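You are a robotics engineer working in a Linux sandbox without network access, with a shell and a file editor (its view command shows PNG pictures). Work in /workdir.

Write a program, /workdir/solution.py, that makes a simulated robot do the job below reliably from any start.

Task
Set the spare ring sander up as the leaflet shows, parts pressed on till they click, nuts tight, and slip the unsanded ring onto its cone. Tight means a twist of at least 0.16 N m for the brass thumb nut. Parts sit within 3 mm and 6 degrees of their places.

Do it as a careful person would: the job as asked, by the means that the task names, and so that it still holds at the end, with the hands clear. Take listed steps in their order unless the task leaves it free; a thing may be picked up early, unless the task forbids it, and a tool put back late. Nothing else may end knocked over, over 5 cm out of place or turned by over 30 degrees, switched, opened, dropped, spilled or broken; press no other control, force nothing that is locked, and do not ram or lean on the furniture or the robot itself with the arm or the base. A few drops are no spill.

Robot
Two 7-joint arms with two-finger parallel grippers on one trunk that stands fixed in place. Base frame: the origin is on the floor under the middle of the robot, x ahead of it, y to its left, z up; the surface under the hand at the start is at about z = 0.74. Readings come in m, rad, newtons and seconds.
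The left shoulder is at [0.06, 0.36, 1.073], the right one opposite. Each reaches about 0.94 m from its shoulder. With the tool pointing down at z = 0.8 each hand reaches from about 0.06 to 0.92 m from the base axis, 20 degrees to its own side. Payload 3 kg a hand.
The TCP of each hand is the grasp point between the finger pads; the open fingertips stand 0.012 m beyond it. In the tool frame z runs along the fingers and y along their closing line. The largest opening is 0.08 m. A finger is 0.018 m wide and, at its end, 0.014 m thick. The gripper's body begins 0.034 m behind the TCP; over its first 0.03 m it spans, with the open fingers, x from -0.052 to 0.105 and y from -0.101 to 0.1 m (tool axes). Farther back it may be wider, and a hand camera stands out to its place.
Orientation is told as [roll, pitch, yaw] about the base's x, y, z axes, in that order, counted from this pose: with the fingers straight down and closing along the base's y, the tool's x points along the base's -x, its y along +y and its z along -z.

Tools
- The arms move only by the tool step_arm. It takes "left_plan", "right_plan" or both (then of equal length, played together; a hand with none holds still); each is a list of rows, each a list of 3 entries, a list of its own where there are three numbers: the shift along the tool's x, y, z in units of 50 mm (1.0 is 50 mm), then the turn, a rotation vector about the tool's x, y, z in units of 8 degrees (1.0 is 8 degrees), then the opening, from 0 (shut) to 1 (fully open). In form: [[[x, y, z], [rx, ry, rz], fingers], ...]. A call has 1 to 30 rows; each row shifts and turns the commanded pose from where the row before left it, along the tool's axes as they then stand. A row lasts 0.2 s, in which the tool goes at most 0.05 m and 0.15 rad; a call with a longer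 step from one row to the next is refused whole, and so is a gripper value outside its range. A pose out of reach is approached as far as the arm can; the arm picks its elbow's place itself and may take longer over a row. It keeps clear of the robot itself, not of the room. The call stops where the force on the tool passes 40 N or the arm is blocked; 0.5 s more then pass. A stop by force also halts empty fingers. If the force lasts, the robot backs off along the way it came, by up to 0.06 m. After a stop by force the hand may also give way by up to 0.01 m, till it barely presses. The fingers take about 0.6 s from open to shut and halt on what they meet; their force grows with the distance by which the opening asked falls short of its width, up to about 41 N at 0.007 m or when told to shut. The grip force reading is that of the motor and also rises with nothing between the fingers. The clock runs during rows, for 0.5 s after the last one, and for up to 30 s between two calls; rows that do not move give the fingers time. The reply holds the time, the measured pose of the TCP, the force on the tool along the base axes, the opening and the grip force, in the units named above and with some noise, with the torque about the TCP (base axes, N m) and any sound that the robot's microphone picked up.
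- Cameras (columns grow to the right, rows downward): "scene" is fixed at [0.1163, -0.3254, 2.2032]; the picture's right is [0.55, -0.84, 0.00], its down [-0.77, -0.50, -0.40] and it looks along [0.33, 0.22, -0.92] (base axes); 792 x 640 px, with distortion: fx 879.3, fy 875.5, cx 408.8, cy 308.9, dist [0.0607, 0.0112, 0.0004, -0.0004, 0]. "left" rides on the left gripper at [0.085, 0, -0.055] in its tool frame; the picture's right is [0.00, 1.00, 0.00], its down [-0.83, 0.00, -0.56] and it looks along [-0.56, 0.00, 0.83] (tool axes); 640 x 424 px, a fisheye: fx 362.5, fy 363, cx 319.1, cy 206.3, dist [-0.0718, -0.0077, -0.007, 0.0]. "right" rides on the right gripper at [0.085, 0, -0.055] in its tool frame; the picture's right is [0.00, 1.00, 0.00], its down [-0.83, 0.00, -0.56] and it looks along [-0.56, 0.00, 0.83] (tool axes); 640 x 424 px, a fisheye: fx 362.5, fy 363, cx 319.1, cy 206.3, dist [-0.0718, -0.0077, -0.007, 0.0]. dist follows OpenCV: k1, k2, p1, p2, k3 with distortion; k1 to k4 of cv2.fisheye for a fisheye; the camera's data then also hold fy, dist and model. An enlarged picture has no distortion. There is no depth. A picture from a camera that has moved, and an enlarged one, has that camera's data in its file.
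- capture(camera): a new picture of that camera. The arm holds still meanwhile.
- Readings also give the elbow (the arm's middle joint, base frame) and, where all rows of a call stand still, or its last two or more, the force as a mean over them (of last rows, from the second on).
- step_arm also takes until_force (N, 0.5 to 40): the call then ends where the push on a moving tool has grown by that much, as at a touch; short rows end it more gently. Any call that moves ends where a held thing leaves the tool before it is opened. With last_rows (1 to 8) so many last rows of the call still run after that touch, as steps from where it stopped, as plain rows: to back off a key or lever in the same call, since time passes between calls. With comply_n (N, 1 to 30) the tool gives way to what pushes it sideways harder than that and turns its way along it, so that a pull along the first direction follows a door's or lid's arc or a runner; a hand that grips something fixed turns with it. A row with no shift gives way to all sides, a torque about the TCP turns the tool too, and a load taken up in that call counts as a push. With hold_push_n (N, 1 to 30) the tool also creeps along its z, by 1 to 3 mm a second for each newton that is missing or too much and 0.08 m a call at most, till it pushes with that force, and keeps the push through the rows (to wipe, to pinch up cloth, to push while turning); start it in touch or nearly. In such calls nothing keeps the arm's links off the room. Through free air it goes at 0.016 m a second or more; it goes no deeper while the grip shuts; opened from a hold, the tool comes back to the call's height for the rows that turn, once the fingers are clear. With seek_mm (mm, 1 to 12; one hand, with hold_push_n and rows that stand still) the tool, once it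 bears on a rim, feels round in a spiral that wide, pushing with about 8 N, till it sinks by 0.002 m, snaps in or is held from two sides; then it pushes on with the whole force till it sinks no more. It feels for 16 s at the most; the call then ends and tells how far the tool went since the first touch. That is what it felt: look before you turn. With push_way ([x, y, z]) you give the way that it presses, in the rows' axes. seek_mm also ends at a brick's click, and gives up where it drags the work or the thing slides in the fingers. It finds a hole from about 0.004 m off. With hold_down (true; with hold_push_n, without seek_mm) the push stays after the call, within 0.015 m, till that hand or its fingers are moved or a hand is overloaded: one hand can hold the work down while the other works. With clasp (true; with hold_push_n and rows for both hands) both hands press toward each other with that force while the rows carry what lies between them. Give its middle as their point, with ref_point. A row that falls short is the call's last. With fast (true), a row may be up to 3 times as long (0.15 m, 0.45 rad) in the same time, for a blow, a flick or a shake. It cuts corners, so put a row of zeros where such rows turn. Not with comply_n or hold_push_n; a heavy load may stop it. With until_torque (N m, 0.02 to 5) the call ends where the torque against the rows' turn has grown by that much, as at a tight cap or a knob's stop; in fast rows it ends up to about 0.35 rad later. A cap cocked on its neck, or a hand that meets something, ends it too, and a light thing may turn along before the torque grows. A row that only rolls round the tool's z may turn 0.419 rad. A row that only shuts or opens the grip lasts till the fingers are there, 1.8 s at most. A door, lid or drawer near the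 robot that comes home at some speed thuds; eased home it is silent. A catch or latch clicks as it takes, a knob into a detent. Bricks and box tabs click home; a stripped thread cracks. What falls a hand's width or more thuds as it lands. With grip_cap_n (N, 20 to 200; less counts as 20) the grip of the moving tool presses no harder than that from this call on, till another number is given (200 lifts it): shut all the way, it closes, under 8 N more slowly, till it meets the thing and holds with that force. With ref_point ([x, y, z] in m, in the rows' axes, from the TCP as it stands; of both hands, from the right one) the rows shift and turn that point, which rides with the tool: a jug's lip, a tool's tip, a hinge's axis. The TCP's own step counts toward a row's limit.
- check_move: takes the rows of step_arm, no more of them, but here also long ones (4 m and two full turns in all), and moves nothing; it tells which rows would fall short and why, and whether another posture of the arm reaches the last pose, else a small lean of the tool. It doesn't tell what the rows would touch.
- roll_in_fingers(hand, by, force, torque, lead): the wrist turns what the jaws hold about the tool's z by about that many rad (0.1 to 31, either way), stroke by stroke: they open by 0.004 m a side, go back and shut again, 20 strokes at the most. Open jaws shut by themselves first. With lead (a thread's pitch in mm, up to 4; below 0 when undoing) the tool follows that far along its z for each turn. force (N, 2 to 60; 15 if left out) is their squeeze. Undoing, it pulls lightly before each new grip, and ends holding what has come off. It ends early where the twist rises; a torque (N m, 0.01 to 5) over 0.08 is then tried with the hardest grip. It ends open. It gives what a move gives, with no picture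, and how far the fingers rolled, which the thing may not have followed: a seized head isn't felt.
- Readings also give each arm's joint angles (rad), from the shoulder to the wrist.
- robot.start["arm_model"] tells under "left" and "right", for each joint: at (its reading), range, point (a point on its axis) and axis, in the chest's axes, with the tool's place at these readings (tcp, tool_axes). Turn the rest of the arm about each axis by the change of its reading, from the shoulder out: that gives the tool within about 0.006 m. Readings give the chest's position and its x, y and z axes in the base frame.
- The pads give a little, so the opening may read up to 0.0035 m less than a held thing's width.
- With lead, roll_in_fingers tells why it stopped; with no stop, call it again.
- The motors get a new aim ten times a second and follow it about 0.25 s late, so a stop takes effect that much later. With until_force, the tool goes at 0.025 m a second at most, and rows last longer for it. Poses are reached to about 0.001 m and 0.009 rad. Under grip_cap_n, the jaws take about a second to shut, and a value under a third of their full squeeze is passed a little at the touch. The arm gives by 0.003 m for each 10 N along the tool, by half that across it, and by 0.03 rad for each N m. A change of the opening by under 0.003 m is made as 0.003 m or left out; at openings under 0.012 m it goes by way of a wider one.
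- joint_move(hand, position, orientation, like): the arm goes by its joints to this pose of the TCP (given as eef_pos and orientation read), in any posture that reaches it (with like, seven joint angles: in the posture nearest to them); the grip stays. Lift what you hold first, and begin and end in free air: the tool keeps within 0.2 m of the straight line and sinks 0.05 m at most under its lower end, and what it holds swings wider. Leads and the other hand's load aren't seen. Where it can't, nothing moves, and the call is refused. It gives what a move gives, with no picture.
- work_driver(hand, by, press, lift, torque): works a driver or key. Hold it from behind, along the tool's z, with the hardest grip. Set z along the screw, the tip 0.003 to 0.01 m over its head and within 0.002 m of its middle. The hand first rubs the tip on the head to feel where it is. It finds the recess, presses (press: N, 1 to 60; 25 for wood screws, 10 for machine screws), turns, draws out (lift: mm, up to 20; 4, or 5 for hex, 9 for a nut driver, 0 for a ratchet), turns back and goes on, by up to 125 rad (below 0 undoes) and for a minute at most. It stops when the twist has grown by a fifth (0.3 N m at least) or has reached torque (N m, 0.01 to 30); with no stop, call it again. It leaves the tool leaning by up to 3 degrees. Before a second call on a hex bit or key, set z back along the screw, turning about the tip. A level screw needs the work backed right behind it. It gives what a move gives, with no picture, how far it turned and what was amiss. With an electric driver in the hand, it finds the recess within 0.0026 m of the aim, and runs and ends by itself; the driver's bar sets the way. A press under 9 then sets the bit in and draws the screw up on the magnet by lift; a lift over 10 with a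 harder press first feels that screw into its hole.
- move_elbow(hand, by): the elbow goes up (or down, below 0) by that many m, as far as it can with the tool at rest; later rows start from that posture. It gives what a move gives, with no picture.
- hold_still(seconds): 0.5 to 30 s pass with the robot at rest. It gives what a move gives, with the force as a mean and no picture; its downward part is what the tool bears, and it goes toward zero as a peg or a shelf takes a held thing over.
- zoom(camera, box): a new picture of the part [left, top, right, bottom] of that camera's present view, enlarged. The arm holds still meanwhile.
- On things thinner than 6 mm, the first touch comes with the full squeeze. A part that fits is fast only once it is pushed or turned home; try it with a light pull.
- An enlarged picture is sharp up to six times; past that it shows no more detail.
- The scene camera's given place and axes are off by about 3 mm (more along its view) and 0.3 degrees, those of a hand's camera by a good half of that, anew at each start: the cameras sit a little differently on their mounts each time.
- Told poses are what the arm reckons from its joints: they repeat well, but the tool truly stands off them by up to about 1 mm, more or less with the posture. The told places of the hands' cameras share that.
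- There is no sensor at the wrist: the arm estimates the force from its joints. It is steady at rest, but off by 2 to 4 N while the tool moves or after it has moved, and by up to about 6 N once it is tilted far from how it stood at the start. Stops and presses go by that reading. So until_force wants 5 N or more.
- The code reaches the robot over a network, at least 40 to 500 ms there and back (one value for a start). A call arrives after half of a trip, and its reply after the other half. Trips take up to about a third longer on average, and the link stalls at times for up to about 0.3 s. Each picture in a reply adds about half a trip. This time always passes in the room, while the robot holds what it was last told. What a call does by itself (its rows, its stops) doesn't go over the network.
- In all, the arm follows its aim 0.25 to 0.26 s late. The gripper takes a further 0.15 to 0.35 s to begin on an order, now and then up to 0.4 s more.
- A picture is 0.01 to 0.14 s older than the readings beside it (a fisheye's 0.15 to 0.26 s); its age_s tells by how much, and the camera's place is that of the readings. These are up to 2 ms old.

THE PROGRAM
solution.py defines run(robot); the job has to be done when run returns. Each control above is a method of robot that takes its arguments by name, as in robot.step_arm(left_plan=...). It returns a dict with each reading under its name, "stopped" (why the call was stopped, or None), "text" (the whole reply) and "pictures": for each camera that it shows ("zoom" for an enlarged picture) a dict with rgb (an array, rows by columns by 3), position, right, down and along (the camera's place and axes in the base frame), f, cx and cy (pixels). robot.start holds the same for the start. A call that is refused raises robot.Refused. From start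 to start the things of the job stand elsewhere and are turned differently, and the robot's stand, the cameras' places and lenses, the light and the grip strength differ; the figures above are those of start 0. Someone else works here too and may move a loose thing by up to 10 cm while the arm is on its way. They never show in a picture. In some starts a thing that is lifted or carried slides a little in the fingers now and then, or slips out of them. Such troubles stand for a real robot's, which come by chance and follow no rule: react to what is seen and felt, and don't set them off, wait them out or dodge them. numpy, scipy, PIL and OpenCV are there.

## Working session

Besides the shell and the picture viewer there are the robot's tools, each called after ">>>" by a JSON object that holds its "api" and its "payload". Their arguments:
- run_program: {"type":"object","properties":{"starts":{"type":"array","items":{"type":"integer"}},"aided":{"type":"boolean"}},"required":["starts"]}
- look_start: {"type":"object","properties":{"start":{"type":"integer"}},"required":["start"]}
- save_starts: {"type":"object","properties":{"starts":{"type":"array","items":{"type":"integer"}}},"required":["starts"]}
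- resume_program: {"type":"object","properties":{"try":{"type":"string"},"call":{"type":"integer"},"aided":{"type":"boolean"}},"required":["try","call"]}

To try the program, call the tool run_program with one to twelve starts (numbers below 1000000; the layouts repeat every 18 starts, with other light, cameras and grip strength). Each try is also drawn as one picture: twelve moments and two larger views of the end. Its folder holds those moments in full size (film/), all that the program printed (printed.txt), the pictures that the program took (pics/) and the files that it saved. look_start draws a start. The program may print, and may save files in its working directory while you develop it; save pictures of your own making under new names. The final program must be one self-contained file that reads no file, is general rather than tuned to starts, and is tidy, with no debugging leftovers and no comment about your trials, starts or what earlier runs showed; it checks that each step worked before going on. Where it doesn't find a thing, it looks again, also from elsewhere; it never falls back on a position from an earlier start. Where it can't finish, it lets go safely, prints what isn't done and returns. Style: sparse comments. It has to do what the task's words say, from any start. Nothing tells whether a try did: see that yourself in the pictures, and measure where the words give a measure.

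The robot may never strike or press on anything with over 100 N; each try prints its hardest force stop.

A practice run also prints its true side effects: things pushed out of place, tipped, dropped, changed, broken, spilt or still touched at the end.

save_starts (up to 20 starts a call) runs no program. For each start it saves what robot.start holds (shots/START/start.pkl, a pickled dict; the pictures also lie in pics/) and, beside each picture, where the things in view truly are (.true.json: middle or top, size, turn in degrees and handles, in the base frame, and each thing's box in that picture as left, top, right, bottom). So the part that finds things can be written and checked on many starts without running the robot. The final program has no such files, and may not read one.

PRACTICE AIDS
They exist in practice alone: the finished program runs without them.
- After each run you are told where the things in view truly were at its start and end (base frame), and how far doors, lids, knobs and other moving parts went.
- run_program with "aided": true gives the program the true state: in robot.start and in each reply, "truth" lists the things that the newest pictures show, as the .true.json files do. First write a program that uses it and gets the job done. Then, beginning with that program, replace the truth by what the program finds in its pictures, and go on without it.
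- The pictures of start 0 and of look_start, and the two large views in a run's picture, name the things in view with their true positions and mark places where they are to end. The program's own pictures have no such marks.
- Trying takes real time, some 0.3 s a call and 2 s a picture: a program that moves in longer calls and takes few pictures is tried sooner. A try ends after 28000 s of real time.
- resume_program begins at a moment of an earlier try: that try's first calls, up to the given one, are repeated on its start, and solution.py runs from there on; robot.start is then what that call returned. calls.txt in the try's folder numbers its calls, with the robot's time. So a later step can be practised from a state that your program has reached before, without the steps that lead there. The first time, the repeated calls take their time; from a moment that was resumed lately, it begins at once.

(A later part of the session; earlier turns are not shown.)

```bash
cd /workdir; cat src/f_job.py
```

```text
# ---------------------------------------------------------------- the job

# Places to look at more closely, in the motor's frame.
STATIONS = [(0.1, 0.15), (0.1, 0.4), (-0.1, 0.4), (-0.3, 0.25), (-0.3, -0.05), (-0.3, -0.35), (-0.05, -0.5),
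            (-0.05, -0.22), (0.16, -0.05), (-0.08, 0.15)]
# Shares of a thing's edges that a picture has to show.
FAINT, FAIR, CLEAR = 0.4, 0.55, 0.66


class Job:
    def __init__(self, robot):
        self.robot, self.bench = robot, Bench()
        self.arms = [Arm(robot, 'right'), Arm(robot, 'left')]  # the one at work comes first
        self.overview, self.sites = [], []

    def park(self, arm):
        arm.move(self.bench.route(arm, pose((0.33, 0.56 * arm.side, 1.12), DOWN)))

    def go(self, arm, goal):
        """Takes the hand to `goal`, the other arm being parked; a wound arm is straightened first."""
        for _ in range(2):
            if arm is not self.arms[0] or arm.wound:
                self.park(self.arms[0])
                self.arms.sort(key=lambda each: each is not arm)
                arm.straighten()
            arm.move(self.bench.route(arm, goal), rest=1)
            if not arm.wound:
                break

    def view(self, points, arms=None, **options):
        """Brings a camera to where it sees the points well; gives its arm."""
        views = [(*self.bench.viewpoint(arm, points, **options), arm) for arm in arms or self.arms]
        _, hand, arm = min(views, key=lambda each: each[0] + (each[2] is not self.arms[0]))
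        if hand is None:
            raise NoWay('there is no place to see it from')
        arm.gap = arm.gap if arm.load else FULL_GAP
        self.go(arm, hand)
        return arm

    # ------------------------------------------------------------ finding

    def survey(self):
        bench, (right, left) = self.bench, self.arms
        for x in (0.58, 0.5, 0.42):
            for arm, y in ((left, 0.36), (left, 0.03), (right, -0.36)):
                self.go(arm, pose((x, y, 1.22), leaning(0, 25 * DEG)) @ pose(-CAMERA[:3, 3]))
                if arm.eye is CAMERA:
                    arm.calibrate()
                self.overview.append(arm.capture())
            if self.find_motor():
                break
        else:
            raise Trouble('the sander was not found')
        self.find_leaflet()
        site = self.site(self.arms[0] if bench.motor[1, 3] < 0.03 else left, TOP, None)
        bench.place_motor(pose(np.r_[site[:2, 3], bench.level], site[:3, :3]))

    def find_motor(self):
        views = [(picture, picture.likeness(GREEN), picture.uncovered([])) for picture in self.overview]
        places = spot(views, np.array((0.065, 0.085)), (0.45, -0.5, 0.85), (0.95, 0.5, 0.85), [0], 5 * MM)
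        for (_, place, _), yaw in itertools.product(places[:2], (0, 10, -10, 22, -22, 35, -35)):
            frame = pose((*place[:2], self.bench.level), turn(Z * yaw * DEG))
            frame, _ = locate(self.overview, MOTOR, frame, (15, 15, 1, 0, 0, 4), step=4 * MM)
            frame, share = locate(self.overview, MOTOR, frame, (4, 4, 1, 0, 0, 1.5), step=3 * MM)
            if share > 0.45:
                self.bench.place_motor(frame)
                return True
        return False

    def find_leaflet(self):
        bench = self.bench
        solids, middle = bench.solids(fixed=MOTOR), bench.motor[:3, 3]
        views = [(picture, picture.likeness(WHITE), picture.uncovered(solids)) for picture in self.overview]
        for _, place, yaw in spot(views, np.array((0.012, 0.21)), middle + (0.03, -0.7, 0), middle + (0.2, 0.2, 0),
                                  np.arange(-12, 13, 3) * DEG)[:1]:
            frames = [pose(place - 12 * MM * X, turn(Z * yaw)) @ pose(Y * along) for along in np.arange(-3, 4) * 0.035]
            for sigma in ((6, 25, 0, 0, 0, 2), (3, 8, 0, 0, 0, 1)):
                fits = [locate(self.overview, LEAFLET_RIM, frame, sigma, hiders=solids, step=8 * MM) for frame in frames]
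                frames = [frame for frame, _ in sorted(fits, key=lambda each: -each[1])[:3]]
            bench.leaflets.append(frames[0])

    def site(self, arm, shapes, axes):
        """The motor's frame as this arm finds it from those shapes, with its hand turned much as in `axes`."""
        bench = self.bench
        for known, known_axes, frame in self.sites:
            if known == (arm, shapes) and length(turn_of(known_axes.T @ axes)) < 35 * DEG:
                return frame
        points = apply(bench.motor, skin([shape for shape in shapes if shape is not HUBS], 6 * MM))
        rest = [shape for shape in MOTOR if shape not in shapes]
        pictures, eye = [], None
        for _ in range(2):
            try:
                self.view(points, [arm], axes=axes, unlike=eye)
            except NoWay:
                self.view(points, [arm], unlike=eye)
            pictures.append(arm.zoom(points, 12 * MM))
            eye = pictures[-1].frame[:3, 3]
        frame, share = locate(pictures, shapes, bench.motor, (2.5, 2.5, 1.5, 0, 0, 0.3),
                              hiders=bench.solids(fixed=rest), step=MM)
        frame = frame if share > FAINT else bench.motor
        if axes is not None:
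            self.sites.append(((arm, shapes), axes, frame))
        return frame

    def candidates(self, part):
        """Places where the overview shows the part's colour, as (score, place), those near its last place first."""
        kind, bench = part.kind, self.bench
        solids, middle = bench.solids(part, MOTOR), bench.motor[:3, 3]
        views = [(picture, picture.likeness(kind.colour), picture.uncovered(solids)) for picture in self.overview]
        found = [] if part.hint is None else [(0.26, part.hint)]
        for rest in kind.rests:
            points = apply(kind.standing(rest, 0 * Z), kind.points)
            height = 0.7 * points[:, 2].max()
            found += [each[:2] for each in spot(views, np.abs(points[:, :2]).max(0), middle + (-0.45, -0.62, height),
                                                middle + (0.26, 0.6, height), np.arange(0, 180, 15) * DEG)]
        return sorted(found, key=lambda each: (part.hint is not None and 2 * min(0.2, length((each[1] - part.hint)[:2]))) - each[0])

    def identify(self, part, place, level, arms):
        """Looks closely for the part round a place, from two sides; gives the share of its edges seen and its frame."""
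        kind, bench = part.kind, self.bench
        around = patch(place, level + 0.015, max(kind.size, 0.02))
        pictures, eye = [], None
        for _ in range(2):
            arms = [self.view(around, arms, but=part, span=max(0.2, 0.08 + kind.size), unlike=eye)]
            pictures.append(arms[0].zoom(around, 22 * MM))
            eye = pictures[-1].frame[:3, 3]
        solids = [] if level > bench.level else bench.solids(part, MOTOR)
        share, frame = recognise(pictures, kind, np.r_[place[:2], level], solids)
        log('identify', place / MM, 'share', share, frame[:3, 3] / MM, 'up', frame[2, :3])  #DEV
        return share * bench.open_ground(frame[:3, 3]), frame

    def sightings(self, part, arms):
        """Looks round the bench, from the part's last place outward; yields (share, frame) for each likely spot."""
        bench, tried = self.bench, []
        stations = [bench.motor @ (*station, 0, 1) for station in STATIONS]
        if part.hint is not None:
            if part.hint[2] > bench.ledge() and distance(TOP[:1], bench.motor, np.r_[part.hint[:2], bench.level + 0.15][None])[0] < 0.02:
                with suppress(NoWay):
                    share, frame = self.identify(part, part.hint, bench.ledge(), arms)
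                    yield share - 0.15, frame  # the sander's own edges lie close by
            stations = [part.hint, *sorted(stations, key=lambda each: length(each[:2] - part.hint[:2]))]
        looks = [(None, 0.25)] * bool(self.overview) + [(station, 0.25) for station in stations] + [(None, 0)] * 3
        for station, least in looks:
            if station is not None:
                points = patch(station, bench.level + 0.01, 0.06)
                with suppress(NoWay):
                    self.overview.append(self.view(points, arms, but=part, span=0.3).capture())
            fresh = (place for score, place in self.candidates(part) if score > least and bench.open_ground(place)
                     and all(length((place - each)[:2]) > 0.025 for each in tried))
            for place in itertools.islice(fresh, 2):
                tried.append(place)
                with suppress(NoWay):
                    yield self.identify(part, place, bench.level, arms)

    def find(self, part, arms=None):
        log('== find', part.kind.name)  #DEV
        best = 0.5, None
        if part.hint is not None:
            self.overview = []
        for count, sighting in enumerate(self.sightings(part, arms)):
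            if sighting[0] > best[0]:
                best, part.frame = sighting, sighting[1]  # the hands keep clear of it while the search goes on
            if best[0] > max(0.64, 0.72 - 0.02 * count):
                break
        part.frame, part.read = best[1], False
        if part.frame is None:
            self.overview, part.searches = [], part.searches + 1
            raise Trouble(f'the {part.kind.name} was not found')

    def read_label(self, part):
        """Looks for the print on the capacitor's broad sides, which tells its top from its foot."""
        points = part.points()
        faces = sorted((part.frame[:3, 0] * s for s in BOTH), key=lambda face: face[0] - face[2])
        for face in faces:
            if face[2] > -0.5 and not part.read:
                with suppress(NoWay):
                    frame = label_upright(self.view(points, but=part, side=2 * unit(face + Z)).zoom(points), part.frame)
                    if frame is not None:
                        part.frame, part.read = frame, True

    def lose(self, part, why):
        part.hint, part.frame, part.placed = part.frame[:3, 3], None, False
        raise Trouble(why)

    # ------------------------------------------------------------ handling

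    def take(self, part, move):
        """Grips and lifts the part; gives False if it lies too differently for this move."""
        arm, kind = move.arm, part.kind
        arm.gap = move.width + SPARE
        self.go(arm, move.source[-1])
        picture = arm.zoom(part.points(), 10 * MM)
        frame, share = locate([picture], kind.shapes, part.frame, (3, 3, 0.5, 0, 0, 3), hiders=self.bench.solids(part))
        if share < FAINT:
            self.lose(part, 'it is not where it was')
        shift, angle = apart(frame, part.frame)
        grip, above, hover = frame @ inverse(part.frame) @ move.source
        part.frame = frame
        if shift > 5 * MM or angle > 6 * DEG:
            return False
        arm.move([above], 0.03, rest=1)
        trouble = 'the fingers met something' if arm.approach(grip, 10, 3 * MM) > 1.5 * MM else None
        if not trouble:
            for cap in (20, kind.squeeze):
                arm.set_gap(0, grip_cap_n=cap)
            log('gripped', arm.opening / MM, 'for', move.width / MM)  #DEV
            if -3.5 * MM < arm.opening - move.width < 1.5 * MM:
                arm.load, arm.width, arm.grip, part.frame = part, move.width, move.grip, None
            else:
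                trouble = 'the fingers did not close on it'
                arm.set_gap(move.width + SPARE)
        arm.move([above, hover], 0.02)
        if trouble:
            self.lose(part, trouble)
        return True

    def check_grip(self, arm):
        """Measures how the load sits in the fingers."""
        kind, frame = arm.load.kind, arm.pose @ inverse(arm.grip)
        picture = arm.zoom(apply(frame, kind.points))
        picture.hiders.pop()
        best = FAINT, frame
        for wide in (1, 3):
            if best[0] < CLEAR:
                found, share = locate([picture], kind.shapes, frame, (1.5 * wide, 0.3, 1.5 * wide, 1, 3 * wide, 1),
                                      picture.hand @ pose(Z * 6 * MM), self.bench.solids(), MM)
                best = max(best, (share - 0.03 * (wide - 1), found), key=lambda each: each[0])
        arm.grip = inverse(best[1]) @ picture.hand

    def let_go(self, arm, move):
        part, arm.load = arm.load, None
        part.frame = arm.pose @ inverse(arm.grip)
        arm.set_gap(arm.width + SPARE)
        arm.move(shifted(arm.aim, (move.target[1:] - move.target[0])[:, :3, 3]), 0.02, rest=1)

    def set_down(self, arm, move):
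        part = arm.load
        self.go(arm, move.target[-1])
        self.check_grip(arm)
        if arm.approach(shifted(move.frame @ arm.grip, Z * 10 * MM), 10, 5 * MM) > 3 * MM:
            self.bench.bumps.append(move.frame[:3, 3])
            arm.move(move.target[-1:], 0.01, rest=1)
            raise Trouble('something is in the way')
        arm.approach(shifted(move.frame @ arm.grip, -Z * 0.7 * MM), 6)
        self.let_go(arm, move)
        part.frame = part.kind.lying(part.frame, self.bench.level)

    def put_away(self, arm):
        """Lays down whatever the hand holds; long parts go back into the rack."""
        part, kind, bench = arm.load, arm.load.kind, self.bench
        self.check_grip(arm)
        if kind in (TAPER, CONE):
            put = Choices(bench, arm, part, bench.motor @ part.seat.pocket @ kind.twins, held=True)
            if move := pair_up(put, put):
                self.set_down(arm, move)
                part.frame = move.frame
                return
        spots = bench.free_spots(part, [arm.pose[:3, 3]])
        as_held = DOWN @ arm.grip[:3, :3].T
        ways = [*itertools.product((0, 3, 7), kind.rests), *itertools.product((0, 7, 15), [as_held])]
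        for (lift, rest), place in itertools.product(ways, spots):
            frames, costs = kind.set_down(rest, place + Z * lift * MM)
            put = Choices(bench, arm, part, frames, extra=costs[:, None], held=True)
            if move := pair_up(put, put):
                self.set_down(arm, move)
                return
        raise Trouble('there is no place to lay it down')

    def insert(self, arm, move, site):
        part, seat, clicks = arm.load, arm.load.seat, arm.clicks
        frame, way = site @ inverse(self.bench.motor) @ move.frame, site[:3, :3] @ seat.way
        ready, enough = way * (seat.depth + 14 * MM), seat.detent + 3.5 * MM

        def short():
            return (arm.pose - frame @ arm.grip)[:3, 3] @ way

        def follow_slide():
            """Looks whether the part has slid in the fingers and, if it is not home, makes up for that."""
            before = arm.pose @ inverse(arm.grip)
            self.check_grip(arm)
            slide = across((arm.pose @ inverse(arm.grip) - before)[:3, 3], way)
            if length(slide) > MM and short() > enough and arm.clicks == clicks:
                log('slid', slide / MM)  #DEV
                arm.move([shifted(arm.aim, -slide)], MM, rest=1)

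        self.go(arm, shifted(frame @ arm.grip, ready + site[:3, :3] @ seat.aside))
        for _ in range(3):
            self.check_grip(arm)
            home = frame @ arm.grip
            arm.move(shifted(home, np.array([ready, way * (seat.depth + 4 * MM)])), 0.01, rest=1)
            entered = arm.approach(shifted(home, way * max(seat.depth - 5 * MM, -MM)), 8, MM) < 2.5 * MM
            for attempt in range(3):
                if (entered or attempt) and short() > 0 and arm.clicks == clicks:
                    arm.approach(shifted(arm.aim, -way * (short() + 1.5 * MM)), 10, 2.5 * MM)
                follow_slide()
                past_rim = attempt or short() < seat.depth - 3 * MM
                if attempt == 2 or arm.clicks > clicks or (past_rim and short() < enough):
                    break
                arm.feel(-way)
                log('felt', short() / MM, (arm.pose - home)[:3, 3] / MM)  #DEV
            if short() < enough or arm.clicks > clicks:
                break
            arm.move([shifted(arm.aim, ready - way * short())], 4 * MM, rest=1)
        else:
            self.sites = []
            raise Trouble('it does not go on')
        log('in', short() / MM, 'clicks', arm.clicks - clicks)  #DEV
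        if seat.detent and arm.clicks == clicks and part.kind is not CONE:
            arm.push(-way, 23, seat.detent + 4 * MM)
        part.site, part.presses, part.placed, part.fast = site, 0, True, arm.clicks > clicks
        self.let_go(arm, move)
        slid = seat.detent * (not part.fast) - (part.frame - frame)[:3, 3] @ way
        part.frame = shifted(part.frame, way * max(0, slid))

    def carry(self, part):
        if part.kind is CAPACITOR:
            self.read_label(part)
        move = plan(self.bench, self.arms, part)
        if not move:
            return self.rake(part)
        arm = move.arm
        log('== carry', part.kind.name, arm.name, describe(move.source[0]), '>', describe(move.target[0]), move.seated, move.cost)  #DEV
        try:
            site = move.seated and self.site(arm, part.seat.site, move.target[0, :3, :3])
            if self.take(part, move):
                self.insert(arm, move, site) if move.seated else self.set_down(arm, move)
        except Trouble:
            part.failures += [(arm, move.source[0]), (arm, move.target[0])]
            raise

    def rake(self, part):
        """Draws a part that no hand can get at into the open, with the steel taper."""
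        bench = self.bench
        taper = bench.part(TAPER)
        move = not (taper.placed or taper is part or taper.frame is None) and rake_grip(bench, self.arms, taper, part)
        if not move:
            self.lose(part, 'the hand cannot get at it')
        arm = move.arm
        log('== rake', part.kind.name, arm.name, describe(move.source[0]))  #DEV
        if not self.take(taper, move):
            return
        for _ in range(6):
            self.check_grip(arm)
            gain, stroke = rake_stroke(bench, arm, arm.grip, part)
            if not gain:
                break
            shift, above, start, end = stroke
            log('stroke', describe(start), (part.frame - bench.motor)[:2, 3] / MM, shift[:2] / MM)  #DEV
            self.go(arm, above)
            if arm.approach(start, 5, 4 * MM) < 3 * MM:
                arm.follow([end], 4 * MM, rest=1, until_force=8)
            part.hint, part.frame = part.frame[:3, 3] + shift, None
            back = shifted(arm.aim, -unit(shift) * 6 * MM)
            arm.move([back, shifted(back, (above - start)[:3, 3])], 0.01, rest=1)
            self.find(part, [arm])
            if plan(bench, self.arms, part):
                break
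        self.put_away(arm)

    # ------------------------------------------------------------ making fast

    def proud(self, part):
        """How far the part stands out of its seat."""
        arm, seat, best = self.arms[0], part.seat, (FAINT, None)
        for look in range(3):
            if best[0] > FAIR:
                break
            if look:
                arm = self.view(part.points(), but=part, unlike=(arm.pose @ CAMERA)[:3, 3])
            frame, share = locate([arm.zoom(part.points())], part.kind.shapes, part.frame, (0.7, 0.7, 2.5, 1, 1, 1),
                                  part.frame, self.bench.solids(part), MM)
            best = max(best, (share, frame), key=lambda each: each[0])
        if best[1] is None:
            self.lose(part, 'it is not on its seat')
        part.frame = best[1]
        return (inverse(part.site) @ part.frame - seat.frame)[:3, 3] @ seat.way

    def press(self, part):
        """Presses on the part's back with the fingers until it clicks or, if it has no click, stops."""
        seat, bench = part.seat, self.bench
        way, gap = bench.motor[:3, :3] @ seat.way, seat.fork * MM
        back = part.frame[:3, 3] + way * part.kind.points[:, 2].max()
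        corners = np.array([(x, 7 * MM * (part.kind in (TAPER, CONE)), z) for x in (-9 * MM, 9 * MM) for z in (-2 * MM, 12 * MM)])
        hands = []
        for lean in sorted(itertools.product((0, 7, -7, 15, -15, 28, -28), repeat=2), key=length):
            for yaw in range(0, 360, 90):
                axes = bench.motor[:3, :3] @ turn(np.r_[lean, 0] * DEG) @ leaning(yaw * DEG, 0)
                ahead = corners @ axes.T @ -way
                if abs(axes[:, 1] @ way) < 0.08:
                    hands.append(pose(back - axes @ corners[ahead > ahead.max() - MM].mean(0), axes))
        off = across(back - (bench.motor @ seat.frame)[:3, 3], way)
        arm, (touch, ready) = bench.stance(self.arms, hands, gap, part, -way * 12 * MM, off)
        log('== press', arm.name, describe(touch))  #DEV
        arm.gap, clicks = gap, arm.clicks
        self.go(arm, ready)
        arm.move([shifted(touch, way * 4 * MM)], 0.01)
        arm.approach(shifted(touch, -way * 5 * MM), 6 if seat.detent else 9, MM)
        if seat.detent and arm.clicks == clicks:
            sag = across(back - (part.site @ seat.frame)[:3, 3], way) * (part.kind in (TAPER, CONE))
            arm.push(-way, 35, seat.detent + 12 * MM, -sag)
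        part.presses, part.fast = part.presses + 1, part.fast or arm.clicks > clicks
        arm.move([ready, shifted(ready, Z * 0.04)], 0.01, rest=1)

    def tighten(self, part):
        """Runs the nut down its stud until it is tight."""
        bench = self.bench
        middle = np.r_[part.frame[:2, 3], bench.level + 222 * MM]
        for lean, arm in itertools.product(range(0, 14, 2), self.arms):
            out = unit((middle - arm.shoulder) * (1, 1, 0))
            hand = pose(middle, turn(np.cross(out, Z) * lean * DEG) @ leaning(np.arctan2(out[1], out[0]) - arm.side * 45 * DEG, 0))
            if posture(arm.side, shifted(hand, Z * 0.025))[2] > 0.25:
                break
        else:
            raise Trouble('the hand cannot get at it')
        log('== tighten', arm.name, lean)  #DEV
        arm.gap = 24 * MM + SPARE
        self.go(arm, shifted(hand, Z * 0.025))
        for _ in range(5):
            arm.approach(hand, 8, 4 * MM)
            force = 15 if part.presses < 3 else 60  # a light squeeze spares the thread, but may slip once the nut is down
            torque = 0.3 if part.presses < 5 else 0.22
            stopped = arm.read(self.robot.roll_in_fingers(hand=arm.name, by=16, force=force, torque=torque, lead=1))
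            arm.aim, part.presses = arm.pose, part.presses + 1
            log('rolled', stopped, (arm.pose - hand)[:3, 3] / MM)  #DEV
            arm.set_gap(24 * MM + SPARE)
            if stopped:
                part.fast = 'torque' in stopped
                break
        arm.move([shifted(arm.aim, Z * 0.025)], 0.01, rest=1)
        part.frame[2, 3] = bench.level + 214 * MM

    def sprung(self):
        """Whether a click fit has been heard to come loose and has not clicked again."""
        clicked = sum(part.fast for part in self.bench.parts if part.seat.detent)
        return sum(arm.clicks - arm.pops for arm in self.arms) < clicked

    def secure(self, part):
        """Checks the part on its seat and makes it fast; gives whether it is done."""
        seat, proud = part.seat, self.proud(part)
        log('proud', proud / MM, 'fast', part.fast)  #DEV
        if part.kind is NUT and 'tighten' in SKIP: return True  #DEV
        bearer = self.bench.part(CONE) if part.kind is RING else part
        if self.sprung() and bearer.seat.detent and bearer.presses < 5:
            self.press(bearer)
        elif part.kind is NUT:
            if part.fast and proud < -4 * MM:
                return True
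            self.tighten(part)
        elif proud < 4 * MM and (part.fast or seat.fork is None):
            return True
        elif part.kind is CAPACITOR:
            self.read_label(part)
            if part.frame[2, 2] < 0 or part.presses > 2 or proud > (4 if part.presses else 7.5) * MM:
                part.placed, self.sites = False, []
            else:
                self.press(part)
        elif seat.fork is None:
            part.placed, self.sites = False, []
        elif proud < 2.5 * MM + part.presses * 0.5 * MM and (not seat.detent or part.presses > 2 and proud < MM):
            return True
        else:
            self.press(part)
        return False

    def mount(self, part):
        for _ in range(30):
            if part.searches > 2:
                break
            try:
                if held := self.arms[0].load:
                    self.put_away(self.arms[0])
                    if held.seat.pocket is None:  # it may have been misjudged
                        held.hint = held.frame[:3, 3]
                        self.find(held)
                for lost in sorted(self.bench.parts, key=lambda each: each.kind is not PAN):
                    if lost.frame is None and (lost is part or not lost.searches):
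                        self.find(lost)
                if not part.placed:
                    self.carry(part)
                elif self.secure(part):
                    part.done, part.frame = True, self.bench.motor @ part.seat.frame
                    return
            except (Trouble, self.robot.Refused) as trouble:
                log('TROUBLE', part.kind.name, trouble); dump(self)  #DEV
                if hopeless(part, trouble): break  #DEV
                print(f'{part.kind.name}: {trouble}')
            except Exception:  #DEV
                log('CRASH', traceback.format_exc()); print('CRASH')  #DEV
                if hopeless(part, ''): break  #DEV
        if not KEEP_ON:  #DEV
            raise Trouble(f'the {part.kind.name} could not be fitted')

    def finish(self):
        for arm in self.arms:
            for _ in range(3):
                if arm.load:
                    with suppress(Trouble):
                        self.put_away(arm)
            self.park(arm)


def run(robot):
    job = Job(robot)
    try:
        job.survey()
        for part in job.bench.parts:
            if skipped(part): continue  #DEV
            job.mount(part)
    except Exception as trouble:
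        print('Stopped:', trouble)
    try:
        job.finish()
    except (Trouble, robot.Refused) as trouble:
        print('Could not clear the hands:', trouble)
    left = [part.kind.name for part in job.bench.parts if not part.done]
    left += ['a click fit that came loose'] * job.sprung()
    print('Not done: ' + ', '.join(left) if left else 'The sander is set up and the ring is on its cone.')
```

View /workdir/runs/034_start7/film.png

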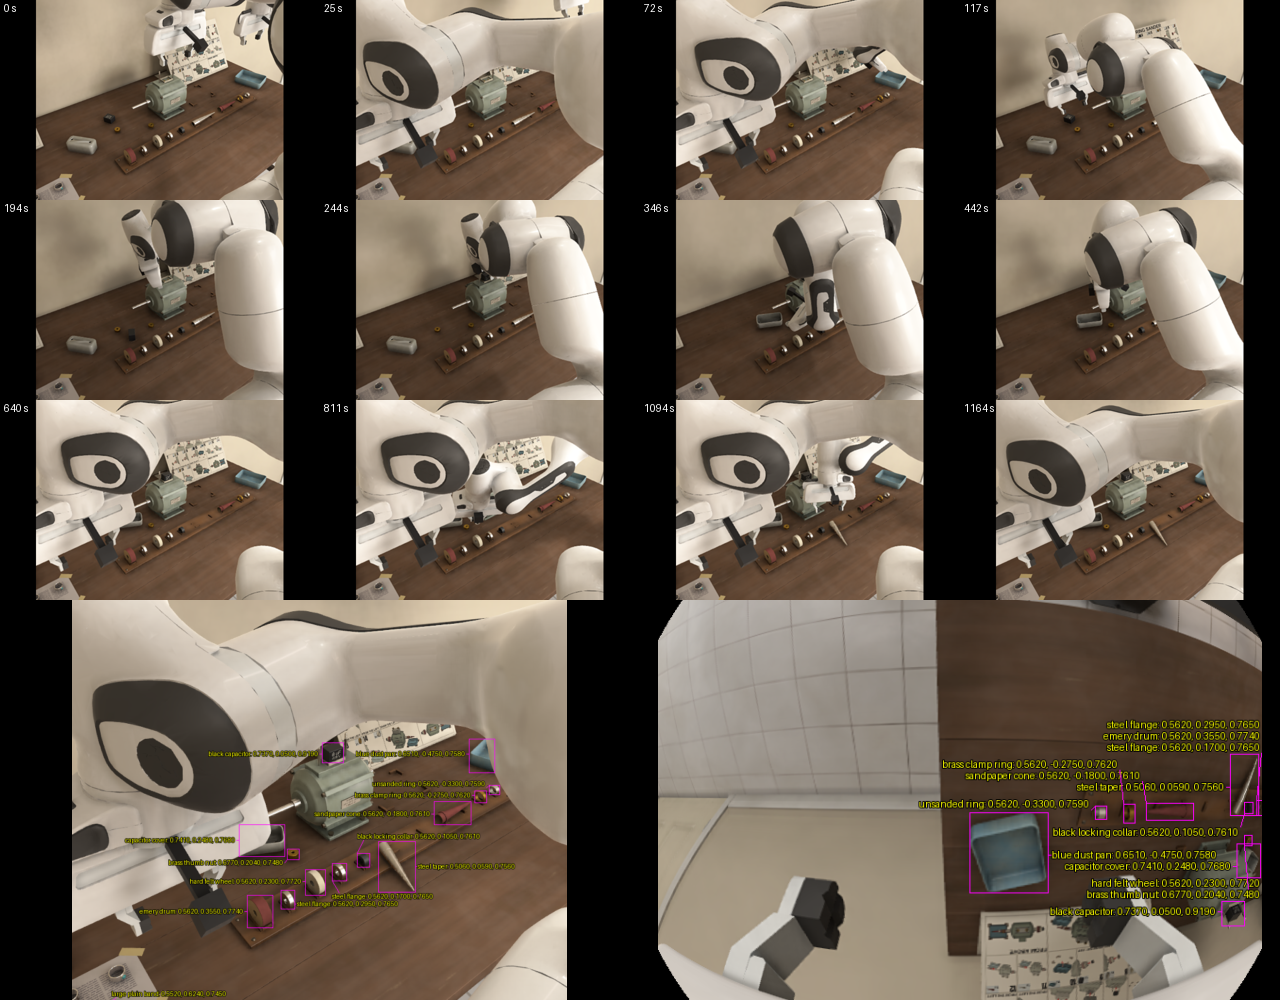

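```bash
cd /workdir; cat src/c_vision.py; grep -n "open_ground" -A12 src/e_plan.py | head -40
```

```text
# ---------------------------------------------------------------- pictures

CAMERA = pose((0.085, 0, -0.055), np.c_[Y, (-0.8267, 0, -0.5627), (-0.5627, 0, 0.8267)])
BLUR = 0.15


class Picture:
    def __init__(self, data):
        self.rgb = np.asarray(data['rgb'], np.float32)
        self.told = pose(data['position'], Rotation.from_matrix(
            np.c_[data['right'], data['down'], data['along']]).as_matrix())
        self.focal = np.array([data['f'], data.get('fy', data['f'])])
        self.centre = np.array([data['cx'], data['cy']])
        self.fisheye = data['dist'] if data.get('model') == 'fisheye' else None
        self.frame = self.told
        self.hiders = []

    def project(self, points):
        """Pixels of points given in the camera's axes."""
        flat, depth = points[..., :2], points[..., 2:]
        if self.fisheye is None:
            return flat / np.maximum(depth, 1e-4) * self.focal + self.centre
        angle = np.arctan2(length(flat, axis=-1, keepdims=True), depth)
        angle = np.minimum(angle, 1.2)
        bent = angle * (1 + sum(k * angle ** (2 * i + 2) for i, k in enumerate(self.fisheye)))
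        return unit(flat) * bent * self.focal + self.centre

    def pixels(self, points):
        return self.project(apply(inverse(self.frame), points))

    def holds(self, pixels, margin=3):
        return ((pixels > margin) & (pixels < np.array(self.rgb.shape[1::-1]) - 1 - margin)).all(-1)

    def colours(self, pixels, image=None):
        pixels = pixels.astype(np.float32)
        return cv2.remap(self.rgb if image is None else image, pixels[..., 0], pixels[..., 1],
                         cv2.INTER_LINEAR, borderMode=cv2.BORDER_REPLICATE)

    def likeness(self, colours):
        """How much each pixel looks like a colour, or like one of several, from 0 to 1."""
        light = np.log(cv2.GaussianBlur(self.rgb, (0, 0), 0.8) + 6)
        tints = np.dstack([light.mean(2), light[..., 0] - light[..., 1], light[..., 2] - light[..., 1]])
        warmth = tints[..., 1] - tints[..., 2]
        low, high = np.percentile(warmth, (65, 95))
        wood = np.median(tints[(warmth >= low) & (warmth <= high)], axis=0)
        misses = [(((tints - wood - tint) / spread) ** 2).sum(2) for tint, spread in np.reshape(colours, (-1, 2, 3))]
        return (1 / (1 + np.min(misses, 0) ** 2 / 4)).astype(np.float32)

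    def uncovered(self, solids):
        """1 at the pixels that none of the solids covers."""
        free = np.ones(self.rgb.shape[:2], np.float32)
        for shapes, frame in [*solids, *self.hiders]:
            points = apply(inverse(self.frame) @ frame, skin(shapes, 5 * MM))
            pixels = self.project(points)
            shown = self.holds(pixels, -60) & (points[:, 2] > 0.01)
            for pixel, span in zip(pixels[shown], length(points[shown], axis=1)):
                cv2.circle(free, pixel.astype(int).tolist(), int(1 + 4 * MM * self.focal[0] / span), 0, -1)
        return free


def edge_maps(picture, solids, scale):
    """For eight directions, how plainly an edge runs that way near each pixel of the shrunk picture."""
    def shrunk(image):
        return cv2.resize(image, None, fx=scale, fy=scale, interpolation=cv2.INTER_AREA)

    small = shrunk(np.sqrt(picture.rgb + 8) * 16)
    down, right = np.gradient(cv2.GaussianBlur(small - 0.5 * small.mean(2, keepdims=True), (0, 0), 0.7), axis=(0, 1))
    slopes = np.array([length(down * np.cos(angle) - right * np.sin(angle), axis=2) for angle in np.arange(8) * np.pi / 8])
    slopes = np.maximum(slopes - np.roll(slopes, 4, 0), 0) * (slopes / (slopes.max(0) + 1e-6)) ** 4
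    maps = np.array([cv2.GaussianBlur(cv2.dilate(each / (each + 3), np.ones((3, 3))), (0, 0), 1) for each in slopes])
    free = shrunk(picture.uncovered(solids))
    return (maps - maps.mean(0)) * free + 0.1 * (1 - free)


def guesses(pictures, kind, place, solids):
    """Rough frames of a part within 3 cm of a place on the bench, best first; its edges are tried in every turn."""
    cell = kind.size / 25 + 0.3 * MM
    xs = np.arange(-0.03, 0.03, cell)
    offsets = np.stack(np.meshgrid(xs, xs, np.arange(0, 0.022, 2 * cell)), -1).reshape(-1, 3)
    frames = [kind.standing(axes, place) for axes in kind.postures]
    scores = np.zeros((len(frames), len(offsets)), np.float32) - 3 * offsets[:, 2]
    for picture in pictures:
        middle, eye = frames[0][None, :3, 3], picture.frame[:3, 3]
        scale = min(1, length(middle - eye) / picture.focal[0] / cell * 1.5)
        shifts = np.round((picture.pixels(middle + offsets) - picture.pixels(middle)) * scale).astype(int)
        pad, maps = np.abs(shifts).max(), edge_maps(picture, solids, scale)
        size = np.array(maps.shape[:0:-1])
        maps = np.pad(maps, ((0, 0), (2 * pad, 2 * pad), (2 * pad, 2 * pad)))
        for score, frame in zip(scores, frames):
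            points, tangents = shown_edges(kind.shapes, (inverse(frame) @ picture.frame)[:3, 3], kind.size / 6)
            pixels = picture.pixels(apply(frame, points))
            along = picture.pixels(apply(frame, points + 1e-4 * tangents)) - pixels
            ways = np.round(np.arctan2(along[:, 1], along[:, 0]) * 8 / np.pi).astype(int) % 8
            corners = np.clip(pixels * scale, -pad, size + pad - 1).astype(int) + pad
            met = sum(maps[way, v:v + 2 * pad + 1, u:u + 2 * pad + 1] for way, (u, v) in zip(ways, corners))
            score += met[shifts[:, 1] + pad, shifts[:, 0] + pad] / (len(points) + 25)
    found = []
    for k in np.argsort(-scores.max(1)):
        frame = shifted(frames[k], offsets[scores[k].argmax()])
        points = apply(frame, kind.points)
        lying_so = sum(other[2, :3] @ frame[2, :3] > 0.99 for other in found)
        if len(found) < max(8, 2 * len(kind.rests)) and lying_so < max(2, 6 // len(kind.rests)) and all(
                distance(kind.shapes, other, points).max() > 2 * cell for other in found):
            found.append(frame)
    return found


def spot(views, half, low, high, yaws, cell=3 * MM):
    """Patches of that half size on the level plane between two corners: (score, place, yaw), best first.
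    `views` are (picture, likeness, uncovered)."""
    rim = 12 * MM
    pad = int(length(half + rim) / cell) + 1
    xs, ys = (np.arange(-pad, (high[k] - low[k]) / cell + pad) * cell + low[k] for k in (0, 1))
    grid = np.stack(np.broadcast_arrays(xs[:, None], ys, low[2]), -1)
    met, seen = np.zeros((2, *grid.shape[:2]), np.float32)
    for picture, likeness, free in views:
        pixels = picture.pixels(grid)
        steep = unit(picture.frame[:3, 3] - grid)[..., 2]
        weight = picture.holds(pixels) * picture.colours(pixels, free) * steep ** 4
        met, seen = met + weight * picture.colours(pixels, likeness), seen + weight
    share = (met / (seen + 0.02)).astype(np.float32)
    around = np.stack(np.meshgrid(*[np.arange(-pad, pad + 1) * cell] * 2, indexing='ij'), -1)
    scores = []
    for yaw in yaws:
        beyond = (np.abs(around @ turn(Z * yaw)[:2, :2]) - half).max(-1)
        inside, outside = beyond < 0, (beyond > cell) & (beyond < rim + cell)
        scores.append(cv2.filter2D(share, -1, inside / inside.sum() - outside / outside.sum())[pad:-pad, pad:-pad])
    best = np.max(scores, axis=0)
    size = 2 * int(max(half) / cell) + 5
    peaks = np.argwhere((best >= cv2.dilate(best, np.ones((size, size)))) & (best > 0.12))
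    found = [(best[i, j], grid[i + pad, j + pad], yaws[np.argmax([score[i, j] for score in scores])]) for i, j in peaks]
    return sorted(found, key=lambda each: -each[0])


def label_upright(picture, frame):
    """The capacitor's frame, turned so that its print stands upright on the -x face; None if no print shows."""
    label = np.zeros((50, 68), np.float32)
    for words, rows in (('8 uF', np.s_[3:23]), ('450 V', np.s_[32:47])):
        drawn = cv2.putText(np.zeros((80, 300), np.uint8), words, (5, 70), cv2.FONT_HERSHEY_SIMPLEX, 2, 255, 5)
        left, top, width, height = cv2.boundingRect(drawn)
        label[rows, 4:64] = cv2.resize(drawn[top:top + height, left:left + width], label[rows, 4:64].shape[::-1],
                                       interpolation=cv2.INTER_AREA)
    face = np.stack(np.broadcast_arrays(-13, np.arange(17, -17, -0.4), np.arange(18, -12, -0.4)[:, None]), -1) * MM

    def strokes(image):
        return cv2.GaussianBlur(image, (0, 0), 1.2) - cv2.GaussianBlur(image, (0, 0), 5)

    def match(frame):
        if unit(picture.frame[:3, 3] - frame[:3, 3] + 13 * MM * frame[:3, 0]) @ frame[:3, 0] > -0.12:
            return 0
        image = picture.colours(picture.pixels(apply(frame, face))).mean(2)
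        return cv2.matchTemplate(strokes(image), strokes(label), cv2.TM_CCOEFF_NORMED).max()

    options = [frame @ pose(axes=turn(axis * np.pi)) for axis in (0 * X, X, Y, Z)]
    scores = [match(option) for option in options]
    log('label', scores); STATE['label'] = scores  #DEV
    return options[np.argmax(scores)] if max(scores) > 0.35 else None


def in_view(points, eye, solids, margin):
    """Which points no solid hides from `eye`, or comes within `margin` of hiding."""
    ways, spans = unit(eye - points), length(eye - points, axis=1)
    gone, clear = np.full(len(points), 0.6 * MM), np.ones(len(points), bool)
    while (going := np.flatnonzero(clear & (gone < np.minimum(spans, 0.25)))).size:
        ahead = points[going] + ways[going] * gone[going, None]
        room = np.full(len(going), 0.03)
        for shapes, frame in solids:
            room = np.minimum(room, distance(shapes, frame, ahead))
        clear[going] = room > np.minimum(margin, 0.1 * gone[going] - 0.2 * MM)
        gone[going] += np.maximum(room + 0.5 * MM, np.minimum(0.4 * gone[going], 2 * MM))
    return clear


def shown_edges(shapes, eye, step):
    points, tangents = (np.vstack(each) for each in zip(*(shape.edges(eye, step) for shape in shapes if shape.seen)))
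    keep = in_view(points, eye, [(shapes, np.eye(4))], -0.15 * MM)
    return points[keep], tangents[keep]


class Sight:
    """A solid in a picture; `place` gives its frame and the camera's from the unknowns of a fit."""

    def __init__(self, picture, shapes, place, hiders=(), step=1.5 * MM):
        self.picture, self.shapes, self.place, self.step = picture, shapes, place, step
        self.hiders = [*hiders, *picture.hiders]

    def edges(self, frame, camera):
        points, tangents = shown_edges(self.shapes, (inverse(frame) @ camera)[:3, 3], self.step)
        keep = self.picture.holds(self.picture.project(apply(inverse(camera) @ frame, points)))
        keep[keep] = in_view(apply(frame, points[keep]), camera[:3, 3], self.hiders, 0.001)
        return points[keep], tangents[keep]

    def measure(self, unknowns, spread):
        """For each edge point: its motion per unknown, and the offsets (m) and strengths of edges near it."""
        def pixels(points, values):
            frame, camera = self.place(values)
            return self.picture.project(apply(inverse(camera) @ frame, points))

        frame, camera = self.place(unknowns)
        points, tangents = self.edges(frame, camera)
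        if not len(points):
            return np.zeros((0, len(unknowns))), np.zeros((0, 6)), np.zeros((0, 6)), np.zeros(0)
        at = pixels(points, unknowns)
        along = unit(pixels(points + 1e-4 * tangents, unknowns) - at)
        normal = along[:, ::-1] * (1, -1)
        pixel = length(apply(frame, points) - camera[:3, 3], axis=1) / self.picture.focal[0]
        motion = np.zeros((len(points), len(unknowns)))
        for k in np.flatnonzero(spread):
            moved = pixels(points, unknowns + 1e-5 * (np.arange(len(unknowns)) == k)) - at
            motion[:, k] = (moved * normal).sum(1) * pixel / 1e-5
        reach = int(np.clip(2.5 * np.median(length(motion * spread, axis=1) / pixel), 12, 200))
        steps = np.arange(-reach, reach + 1)
        strips = sum(self.picture.colours((at + side * along)[:, None] + steps[:, None] * normal[:, None])
                     for side in (-3, -1.5, 0, 1.5, 3)) / 5
        strips = cv2.GaussianBlur(np.sqrt(strips + 8) * 16, (7, 1), 1.0)
        change = (strips[:, 2:] - strips[:, :-2]) / 2
        grey = change.mean(2)
        slope = np.sqrt(grey ** 2 + 3 * ((change - grey[..., None]) ** 2).sum(2))
        before, here, after = slope[:, :-2], slope[:, 1:-1], slope[:, 2:]
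        peaks = np.where((here > before) & (here >= after), here ** 2 / (here ** 2 + 4), 0)
        offsets = steps[2:-2] + 0.5 * (after - before) / np.maximum(2 * here - before - after, 1e-6)
        best = np.argsort(-peaks * (1 - 0.3 * np.abs(steps[2:-2]) / reach), axis=1)[:, :6]
        offsets, peaks = (np.take_along_axis(each, best, 1) for each in (offsets, peaks))
        return motion, np.clip(offsets, -reach, reach) * pixel[:, None], peaks, pixel


def fit(sights, sigma, rounds=3):
    """The unknowns that lay the solids' edges on those of the pictures, and the share of edges met."""
    sigma = np.array(sigma, float)
    stiffness = np.maximum(sigma, 1e-9) ** -2.0
    unknowns, spread = np.zeros(len(sigma)), sigma
    for stage in range(rounds + 1):
        motion, offsets, strengths, pixel = (
            np.concatenate(each) for each in zip(*(sight.measure(unknowns, spread) for sight in sights)))
        if len(motion) < 12:
            return unknowns, 0.0
        wander, fine = np.median(length(motion * spread, axis=1)), np.maximum(0.12 * MM, 1.2 * pixel)

        def best(steps, slack, count, every=1):
            miss = ((steps @ motion[::every].T)[..., None] - offsets[::every]) / slack[::every, None]
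            met = (strengths[::every] / (1 + miss.astype(np.float32) ** 2)).max(2).mean(1)
            return steps[np.argsort(0.004 * (unknowns + steps) ** 2 @ stiffness - met)[:count]]

        steps = np.zeros((1, len(sigma)))
        if stage < rounds:
            trials = RANDOM.normal(size=(1200, len(sigma))) * spread
            steps = np.r_[steps, best(trials, np.maximum(0.2 * wander, pixel), 20, len(motion) // 200 + 1)]
        for loose in np.geomspace(max(1, 0.3 * wander / np.median(fine)), 1, 7):
            miss = offsets - (steps @ motion.T)[..., None]
            trust = strengths / (1 + (miss / (loose * fine[:, None])) ** 2) ** 2
            pick = trust.argmax(2)[..., None]
            miss, trust = (np.take_along_axis(each, pick, 2)[..., 0] for each in (miss, trust))
            weight = trust / (loose * fine) ** 2 * min(1, 40 * len(sights) / len(motion))
            steps += np.linalg.solve(motion.T * weight[:, None] @ motion + np.diag(stiffness),
                                     ((weight * miss) @ motion - (unknowns + steps) * stiffness)[..., None])[..., 0]
        step = best(steps, 1.5 * fine, 1)[0]
        unknowns, spread = unknowns + step, spread * 0.4
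    miss = (offsets - (motion @ step)[:, None]) / np.maximum(0.35 * MM, 1.5 * pixel)[:, None]
    return unknowns, float((strengths * (np.abs(miss) < 1)).max(1).mean())


def locate(pictures, shapes, frame, sigma, about=None, hiders=(), step=1.5 * MM):
    """Fits a solid near `frame`; sigma gives its freedom in mm and degrees along and round the axes of `about`.

    Its size is left a little free, as edges never lie quite where they seem to."""
    about = pose(frame[:3, 3]) if about is None else about
    rest = inverse(about) @ frame
    points = skin(shapes, 0.02)
    middle, half = (points.mean(0), np.ptp(points, axis=0) / 2) if len(points) else (0 * Z, np.ones(3))

    def place(values):
        swell = values[6:] / half
        return about @ nudge(values) @ rest @ pose(-middle * swell, np.diag(1 + swell))

    def sight(picture):
        return Sight(picture, shapes, lambda values: (place(values), picture.frame), hiders, step)

    values, share = fit([sight(picture) for picture in pictures], np.r_[sigma, [BLUR] * 3] * np.repeat([MM, DEG, MM], 3))
    audit(pictures, shapes, about @ nudge(values) @ rest, values, share, sigma)  #DEV
    return about @ nudge(values) @ rest, share


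def recognise(pictures, kind, place, solids):
    """The share of edges seen and the frame of the best match for a part near a place on the bench."""
    loose = kind.size / MM / 12

    def shown(frame):
        points = apply(frame, kind.points[::len(kind.points) // 40 + 1])
        seen = [each.holds(each.pixels(points)) & in_view(points, each.frame[:3, 3], solids + each.hiders, 0) for each in pictures]
        return min(1, np.mean(seen) / 0.6)

    def lift(frame):
        return apply(frame, kind.points)[:, 2].min() - place[2]

    def tried(guess):
        """The fit from a guess, and its merit: the more edges it explains while resting on the bench, the better."""
        frame, share = locate(pictures, kind.shapes, guess, [1 + loose] * 3 + [5] * 3, hiders=solids)
        count = sum(len(Sight(each, kind.shapes, None, solids).edges(frame, each.frame)[0]) for each in pictures)
        return count * (share - 0.4 - min(0.08, 0.015 * abs(lift(frame)) / MM)), share * shown(frame), frame

    _, share, frame = max(map(tried, guesses(pictures, kind, place, solids)), key=lambda each: each[0])
    if lift(frame) < 4 * MM:
        level = kind.lying(frame, place[2])
        needed = share * np.interp(apart(frame, level)[1] / DEG, (6, 17), (0.7, 1))
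        level, level_share = max((locate(pictures, kind.shapes, level, (loose, loose, 0.6, 0, 0, 2), hiders=solids)
                                  for _ in range(3)), key=lambda each: each[1])
        frame = level if level_share > needed else frame
    singly = [locate([each], kind.shapes, frame, [0.7] * 3 + [1] * 3, hiders=solids)[1] for each in pictures]
    return np.mean(singly) * shown(frame), shifted(frame, Z * max(0, -lift(frame) - MM))
40:    def open_ground(self, place):
41-        """Whether a thing at that place is neither a print on the leaflet nor a thing of the other job."""
42-        return distance(KEEP_OFF, self.motor, place[None])[0] > 0.015 and all(
43-            distance(LEAFLET, frame, place[None])[0] > 0 for frame in self.leaflets)
44-
45-    def solids(self, but=None, fixed=(*MOTOR, *RACK, *KEEP_OFF)):
46-        if self.leaflets is None:
47-            return []
48-        parts = [(part.kind.shapes, part.frame) for part in self.parts if part.frame is not None and part is not but]
49-        return [(fixed, self.motor), *((LEAFLET, frame) for frame in self.leaflets), *parts]
50-
51-    def room(self, points, radii, solids, within=0.02):
52-        nearest = np.minimum(points[..., 2] - self.level, within)
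```

```bash
cd /workdir; grep -n "^580 \|^607 " runs/034_start7/log.txt | tail -30 | cut -c1-120 | awk 'NR%6==0'; ls runs/034_start7/pics | sed -n '1,4p'; cat dev/show.py | head -40; cat dev/t68.py; cat dev/ids.py
```

```text
364:580 fit capacitor cover [189 191] share 0.27 moved [2.81 2.02 0.13] [0.00 0.00 -0.00 0.00 -0.00 0.00] true-est [-138
373:607 fit capacitor cover [197 199] share 0.29 moved [-0.79 0.23 6.52] [-0.51 6.95 -0.89 -0.00 -0.00 -0.00] true-est [
379:607 fit capacitor cover [197 199] share 0.30 moved [9.93 -1.79 -6.17] [0.07 0.29 -0.11 0.00 -0.00 0.00] true-est [-1
385:607 fit capacitor cover [197 199] share 0.27 moved [-2.00 2.54 -0.22] [0.00 0.00 0.04 -0.00 0.00 0.00] true-est [-14
391:607 == rake capacitor cover right 90/35
000_left.json
000_left.png
000_right.json
000_right.png
"""show.py run pic[:k] ... -> overlay of logged fits"""
from tool import *
import sol
def fits(run): return [json.loads(l) for l in open(f'/workdir/runs/{run}/fits.jsonl')]
def shapes_of(name): return next((k.shapes for k in NAMES if k.name==name),None) or getattr(sol,name)
def picture(run,f,j=0):
    n=f['pics'][j]; path=pic_path(run,n)
    p=load(path); p.frame=np.array(f['cams'][j]); p.hand=p.told@inverse(CAMERA); h=[np.array(x) for x in f['hiders'][j]]
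    p.hiders=[(s,T) for (s,_),T in zip(hand_solids(np.eye(4),0),h)]; p.number=n
    return p
def pic_path(run,n):
    nums=[int(l.split()[1]) for l in open(f'/workdir/runs/{run}/calls.log') if l.split()[2:3]==['picture']]
    files=sorted(glob.glob(f'/workdir/runs/{run}/pics/*.png'),key=lambda f:int(os.path.basename(f).split('_')[0]))[3:]
    return files[nums.index(n)][:-4]
if __name__=='__main__':
    ims=[]; size=int(os.environ.get('S',640))
    for a in sys.argv[1:]:
        if '_start' in a: run=a; F=fits(run); continue
        n,*k=a.split(':'); fs=[f for f in F if int(n) in f['pics']]; f=fs[int(k[0])] if k else max(fs,key=lambda f:f['share'])
        p=picture(run,f,f['pics'].index(int(n))); im=draw(p,[(shapes_of(f['name']),np.array(f['frame']))],step=float(os.environ.get('STEP',.0008)))
        if size!=640: im=cv2.resize(im,(size,size*im.shape[0]//im.shape[1]),interpolation=cv2.INTER_AREA)
        ims.append(im)
    sheet(ims,int(os.environ.get('C',2)))
from ids import *
from multiprocessing import Pool
def one(d):
    ps,kind,place,solids=setup(d); t=time.time()
    sh,fr=recognise(ps,kind,place,solids); up=fr[2,:3]
    same=length(fr[:3,3]-d['at'])<.003 and (abs(abs(up)-abs(d['up'])).max()<.15 if kind is not NUT and kind is not COVER else abs(up[2]-d['up'][2])<.15)
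    s=f"{'ok' if same and sh>d['share']-.08 else 'DIFF'} {d['run'][1:3]}/{d['run'][9:]} {d['t']} {kind.name[-5:]} old {d['share']} {d['at']*1000} {d['up']} new {sh:.2f} {np.round(fr[:3,3]*1000,1)} {up} {time.time()-t:.0f}s"
    open('/tmp/t68.txt','a').write(s+'\n')
if __name__=='__main__':
    open('/tmp/t68.txt','w')
    D=[d for r in RUNS if not sys.argv[1:] or r[:3] in sys.argv[1:] for d in looks(r) if d['share']>.5]
    print(len(D))
    with Pool(2) as p: p.map(one,D,1)
"""every close look of the saved runs"""
from show import *
import re
KINDS={k.name:k for k in NAMES}
def looks(run):
    F=fits(run); out=[]; last=None; name=None; motor=None
    for l in open(f'/workdir/runs/{run}/log.txt'):
        if m:=re.match(r'(\d+) fit (.*?) \[(\d+) (\d+)\] share',l): name=m[2]; last=[int(m[3]),int(m[4])]
        if m:=re.match(r'(\d+) identify \[(.*?)\] share (\S+) \[(.*?)\] up \[(.*?)\]',l):
            v=lambda s:np.array(s.split(),float)
            out.append(dict(run=run,t=int(m[1]),name=name,pics=last,place=v(m[2])*MM,share=float(m[3]),at=v(m[4])*MM,up=v(m[5])))
    return out
def setup(d):
    run=d['run']; F=fits(run); f=[f for f in F if f['pics']==d['pics']][0]
    b=Bench(); b.place_motor(pose(np.r_[np.array([g for g in F if g['name']=='TOP'][0]['frame'])[:2,3],.74]))
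    b.leaflets=[np.array(max([g for g in F if g['name']=='LEAFLET_RIM'][-3:],key=lambda g:g['share'])['frame'])]
    kind=KINDS[d['name']]
    return [picture(run,f,j) for j in range(2)],kind,np.r_[d['place'][:2],.74],b.solids(b.part(kind),MOTOR)
RUNS=[r for r in sorted(r.split('/')[-1] for r in glob.glob('/workdir/runs/0*')) if len(glob.glob(f"/workdir/runs/{r}/pics/*.png"))>20 and os.path.exists(f'/workdir/runs/{r}/fits.jsonl')]
```

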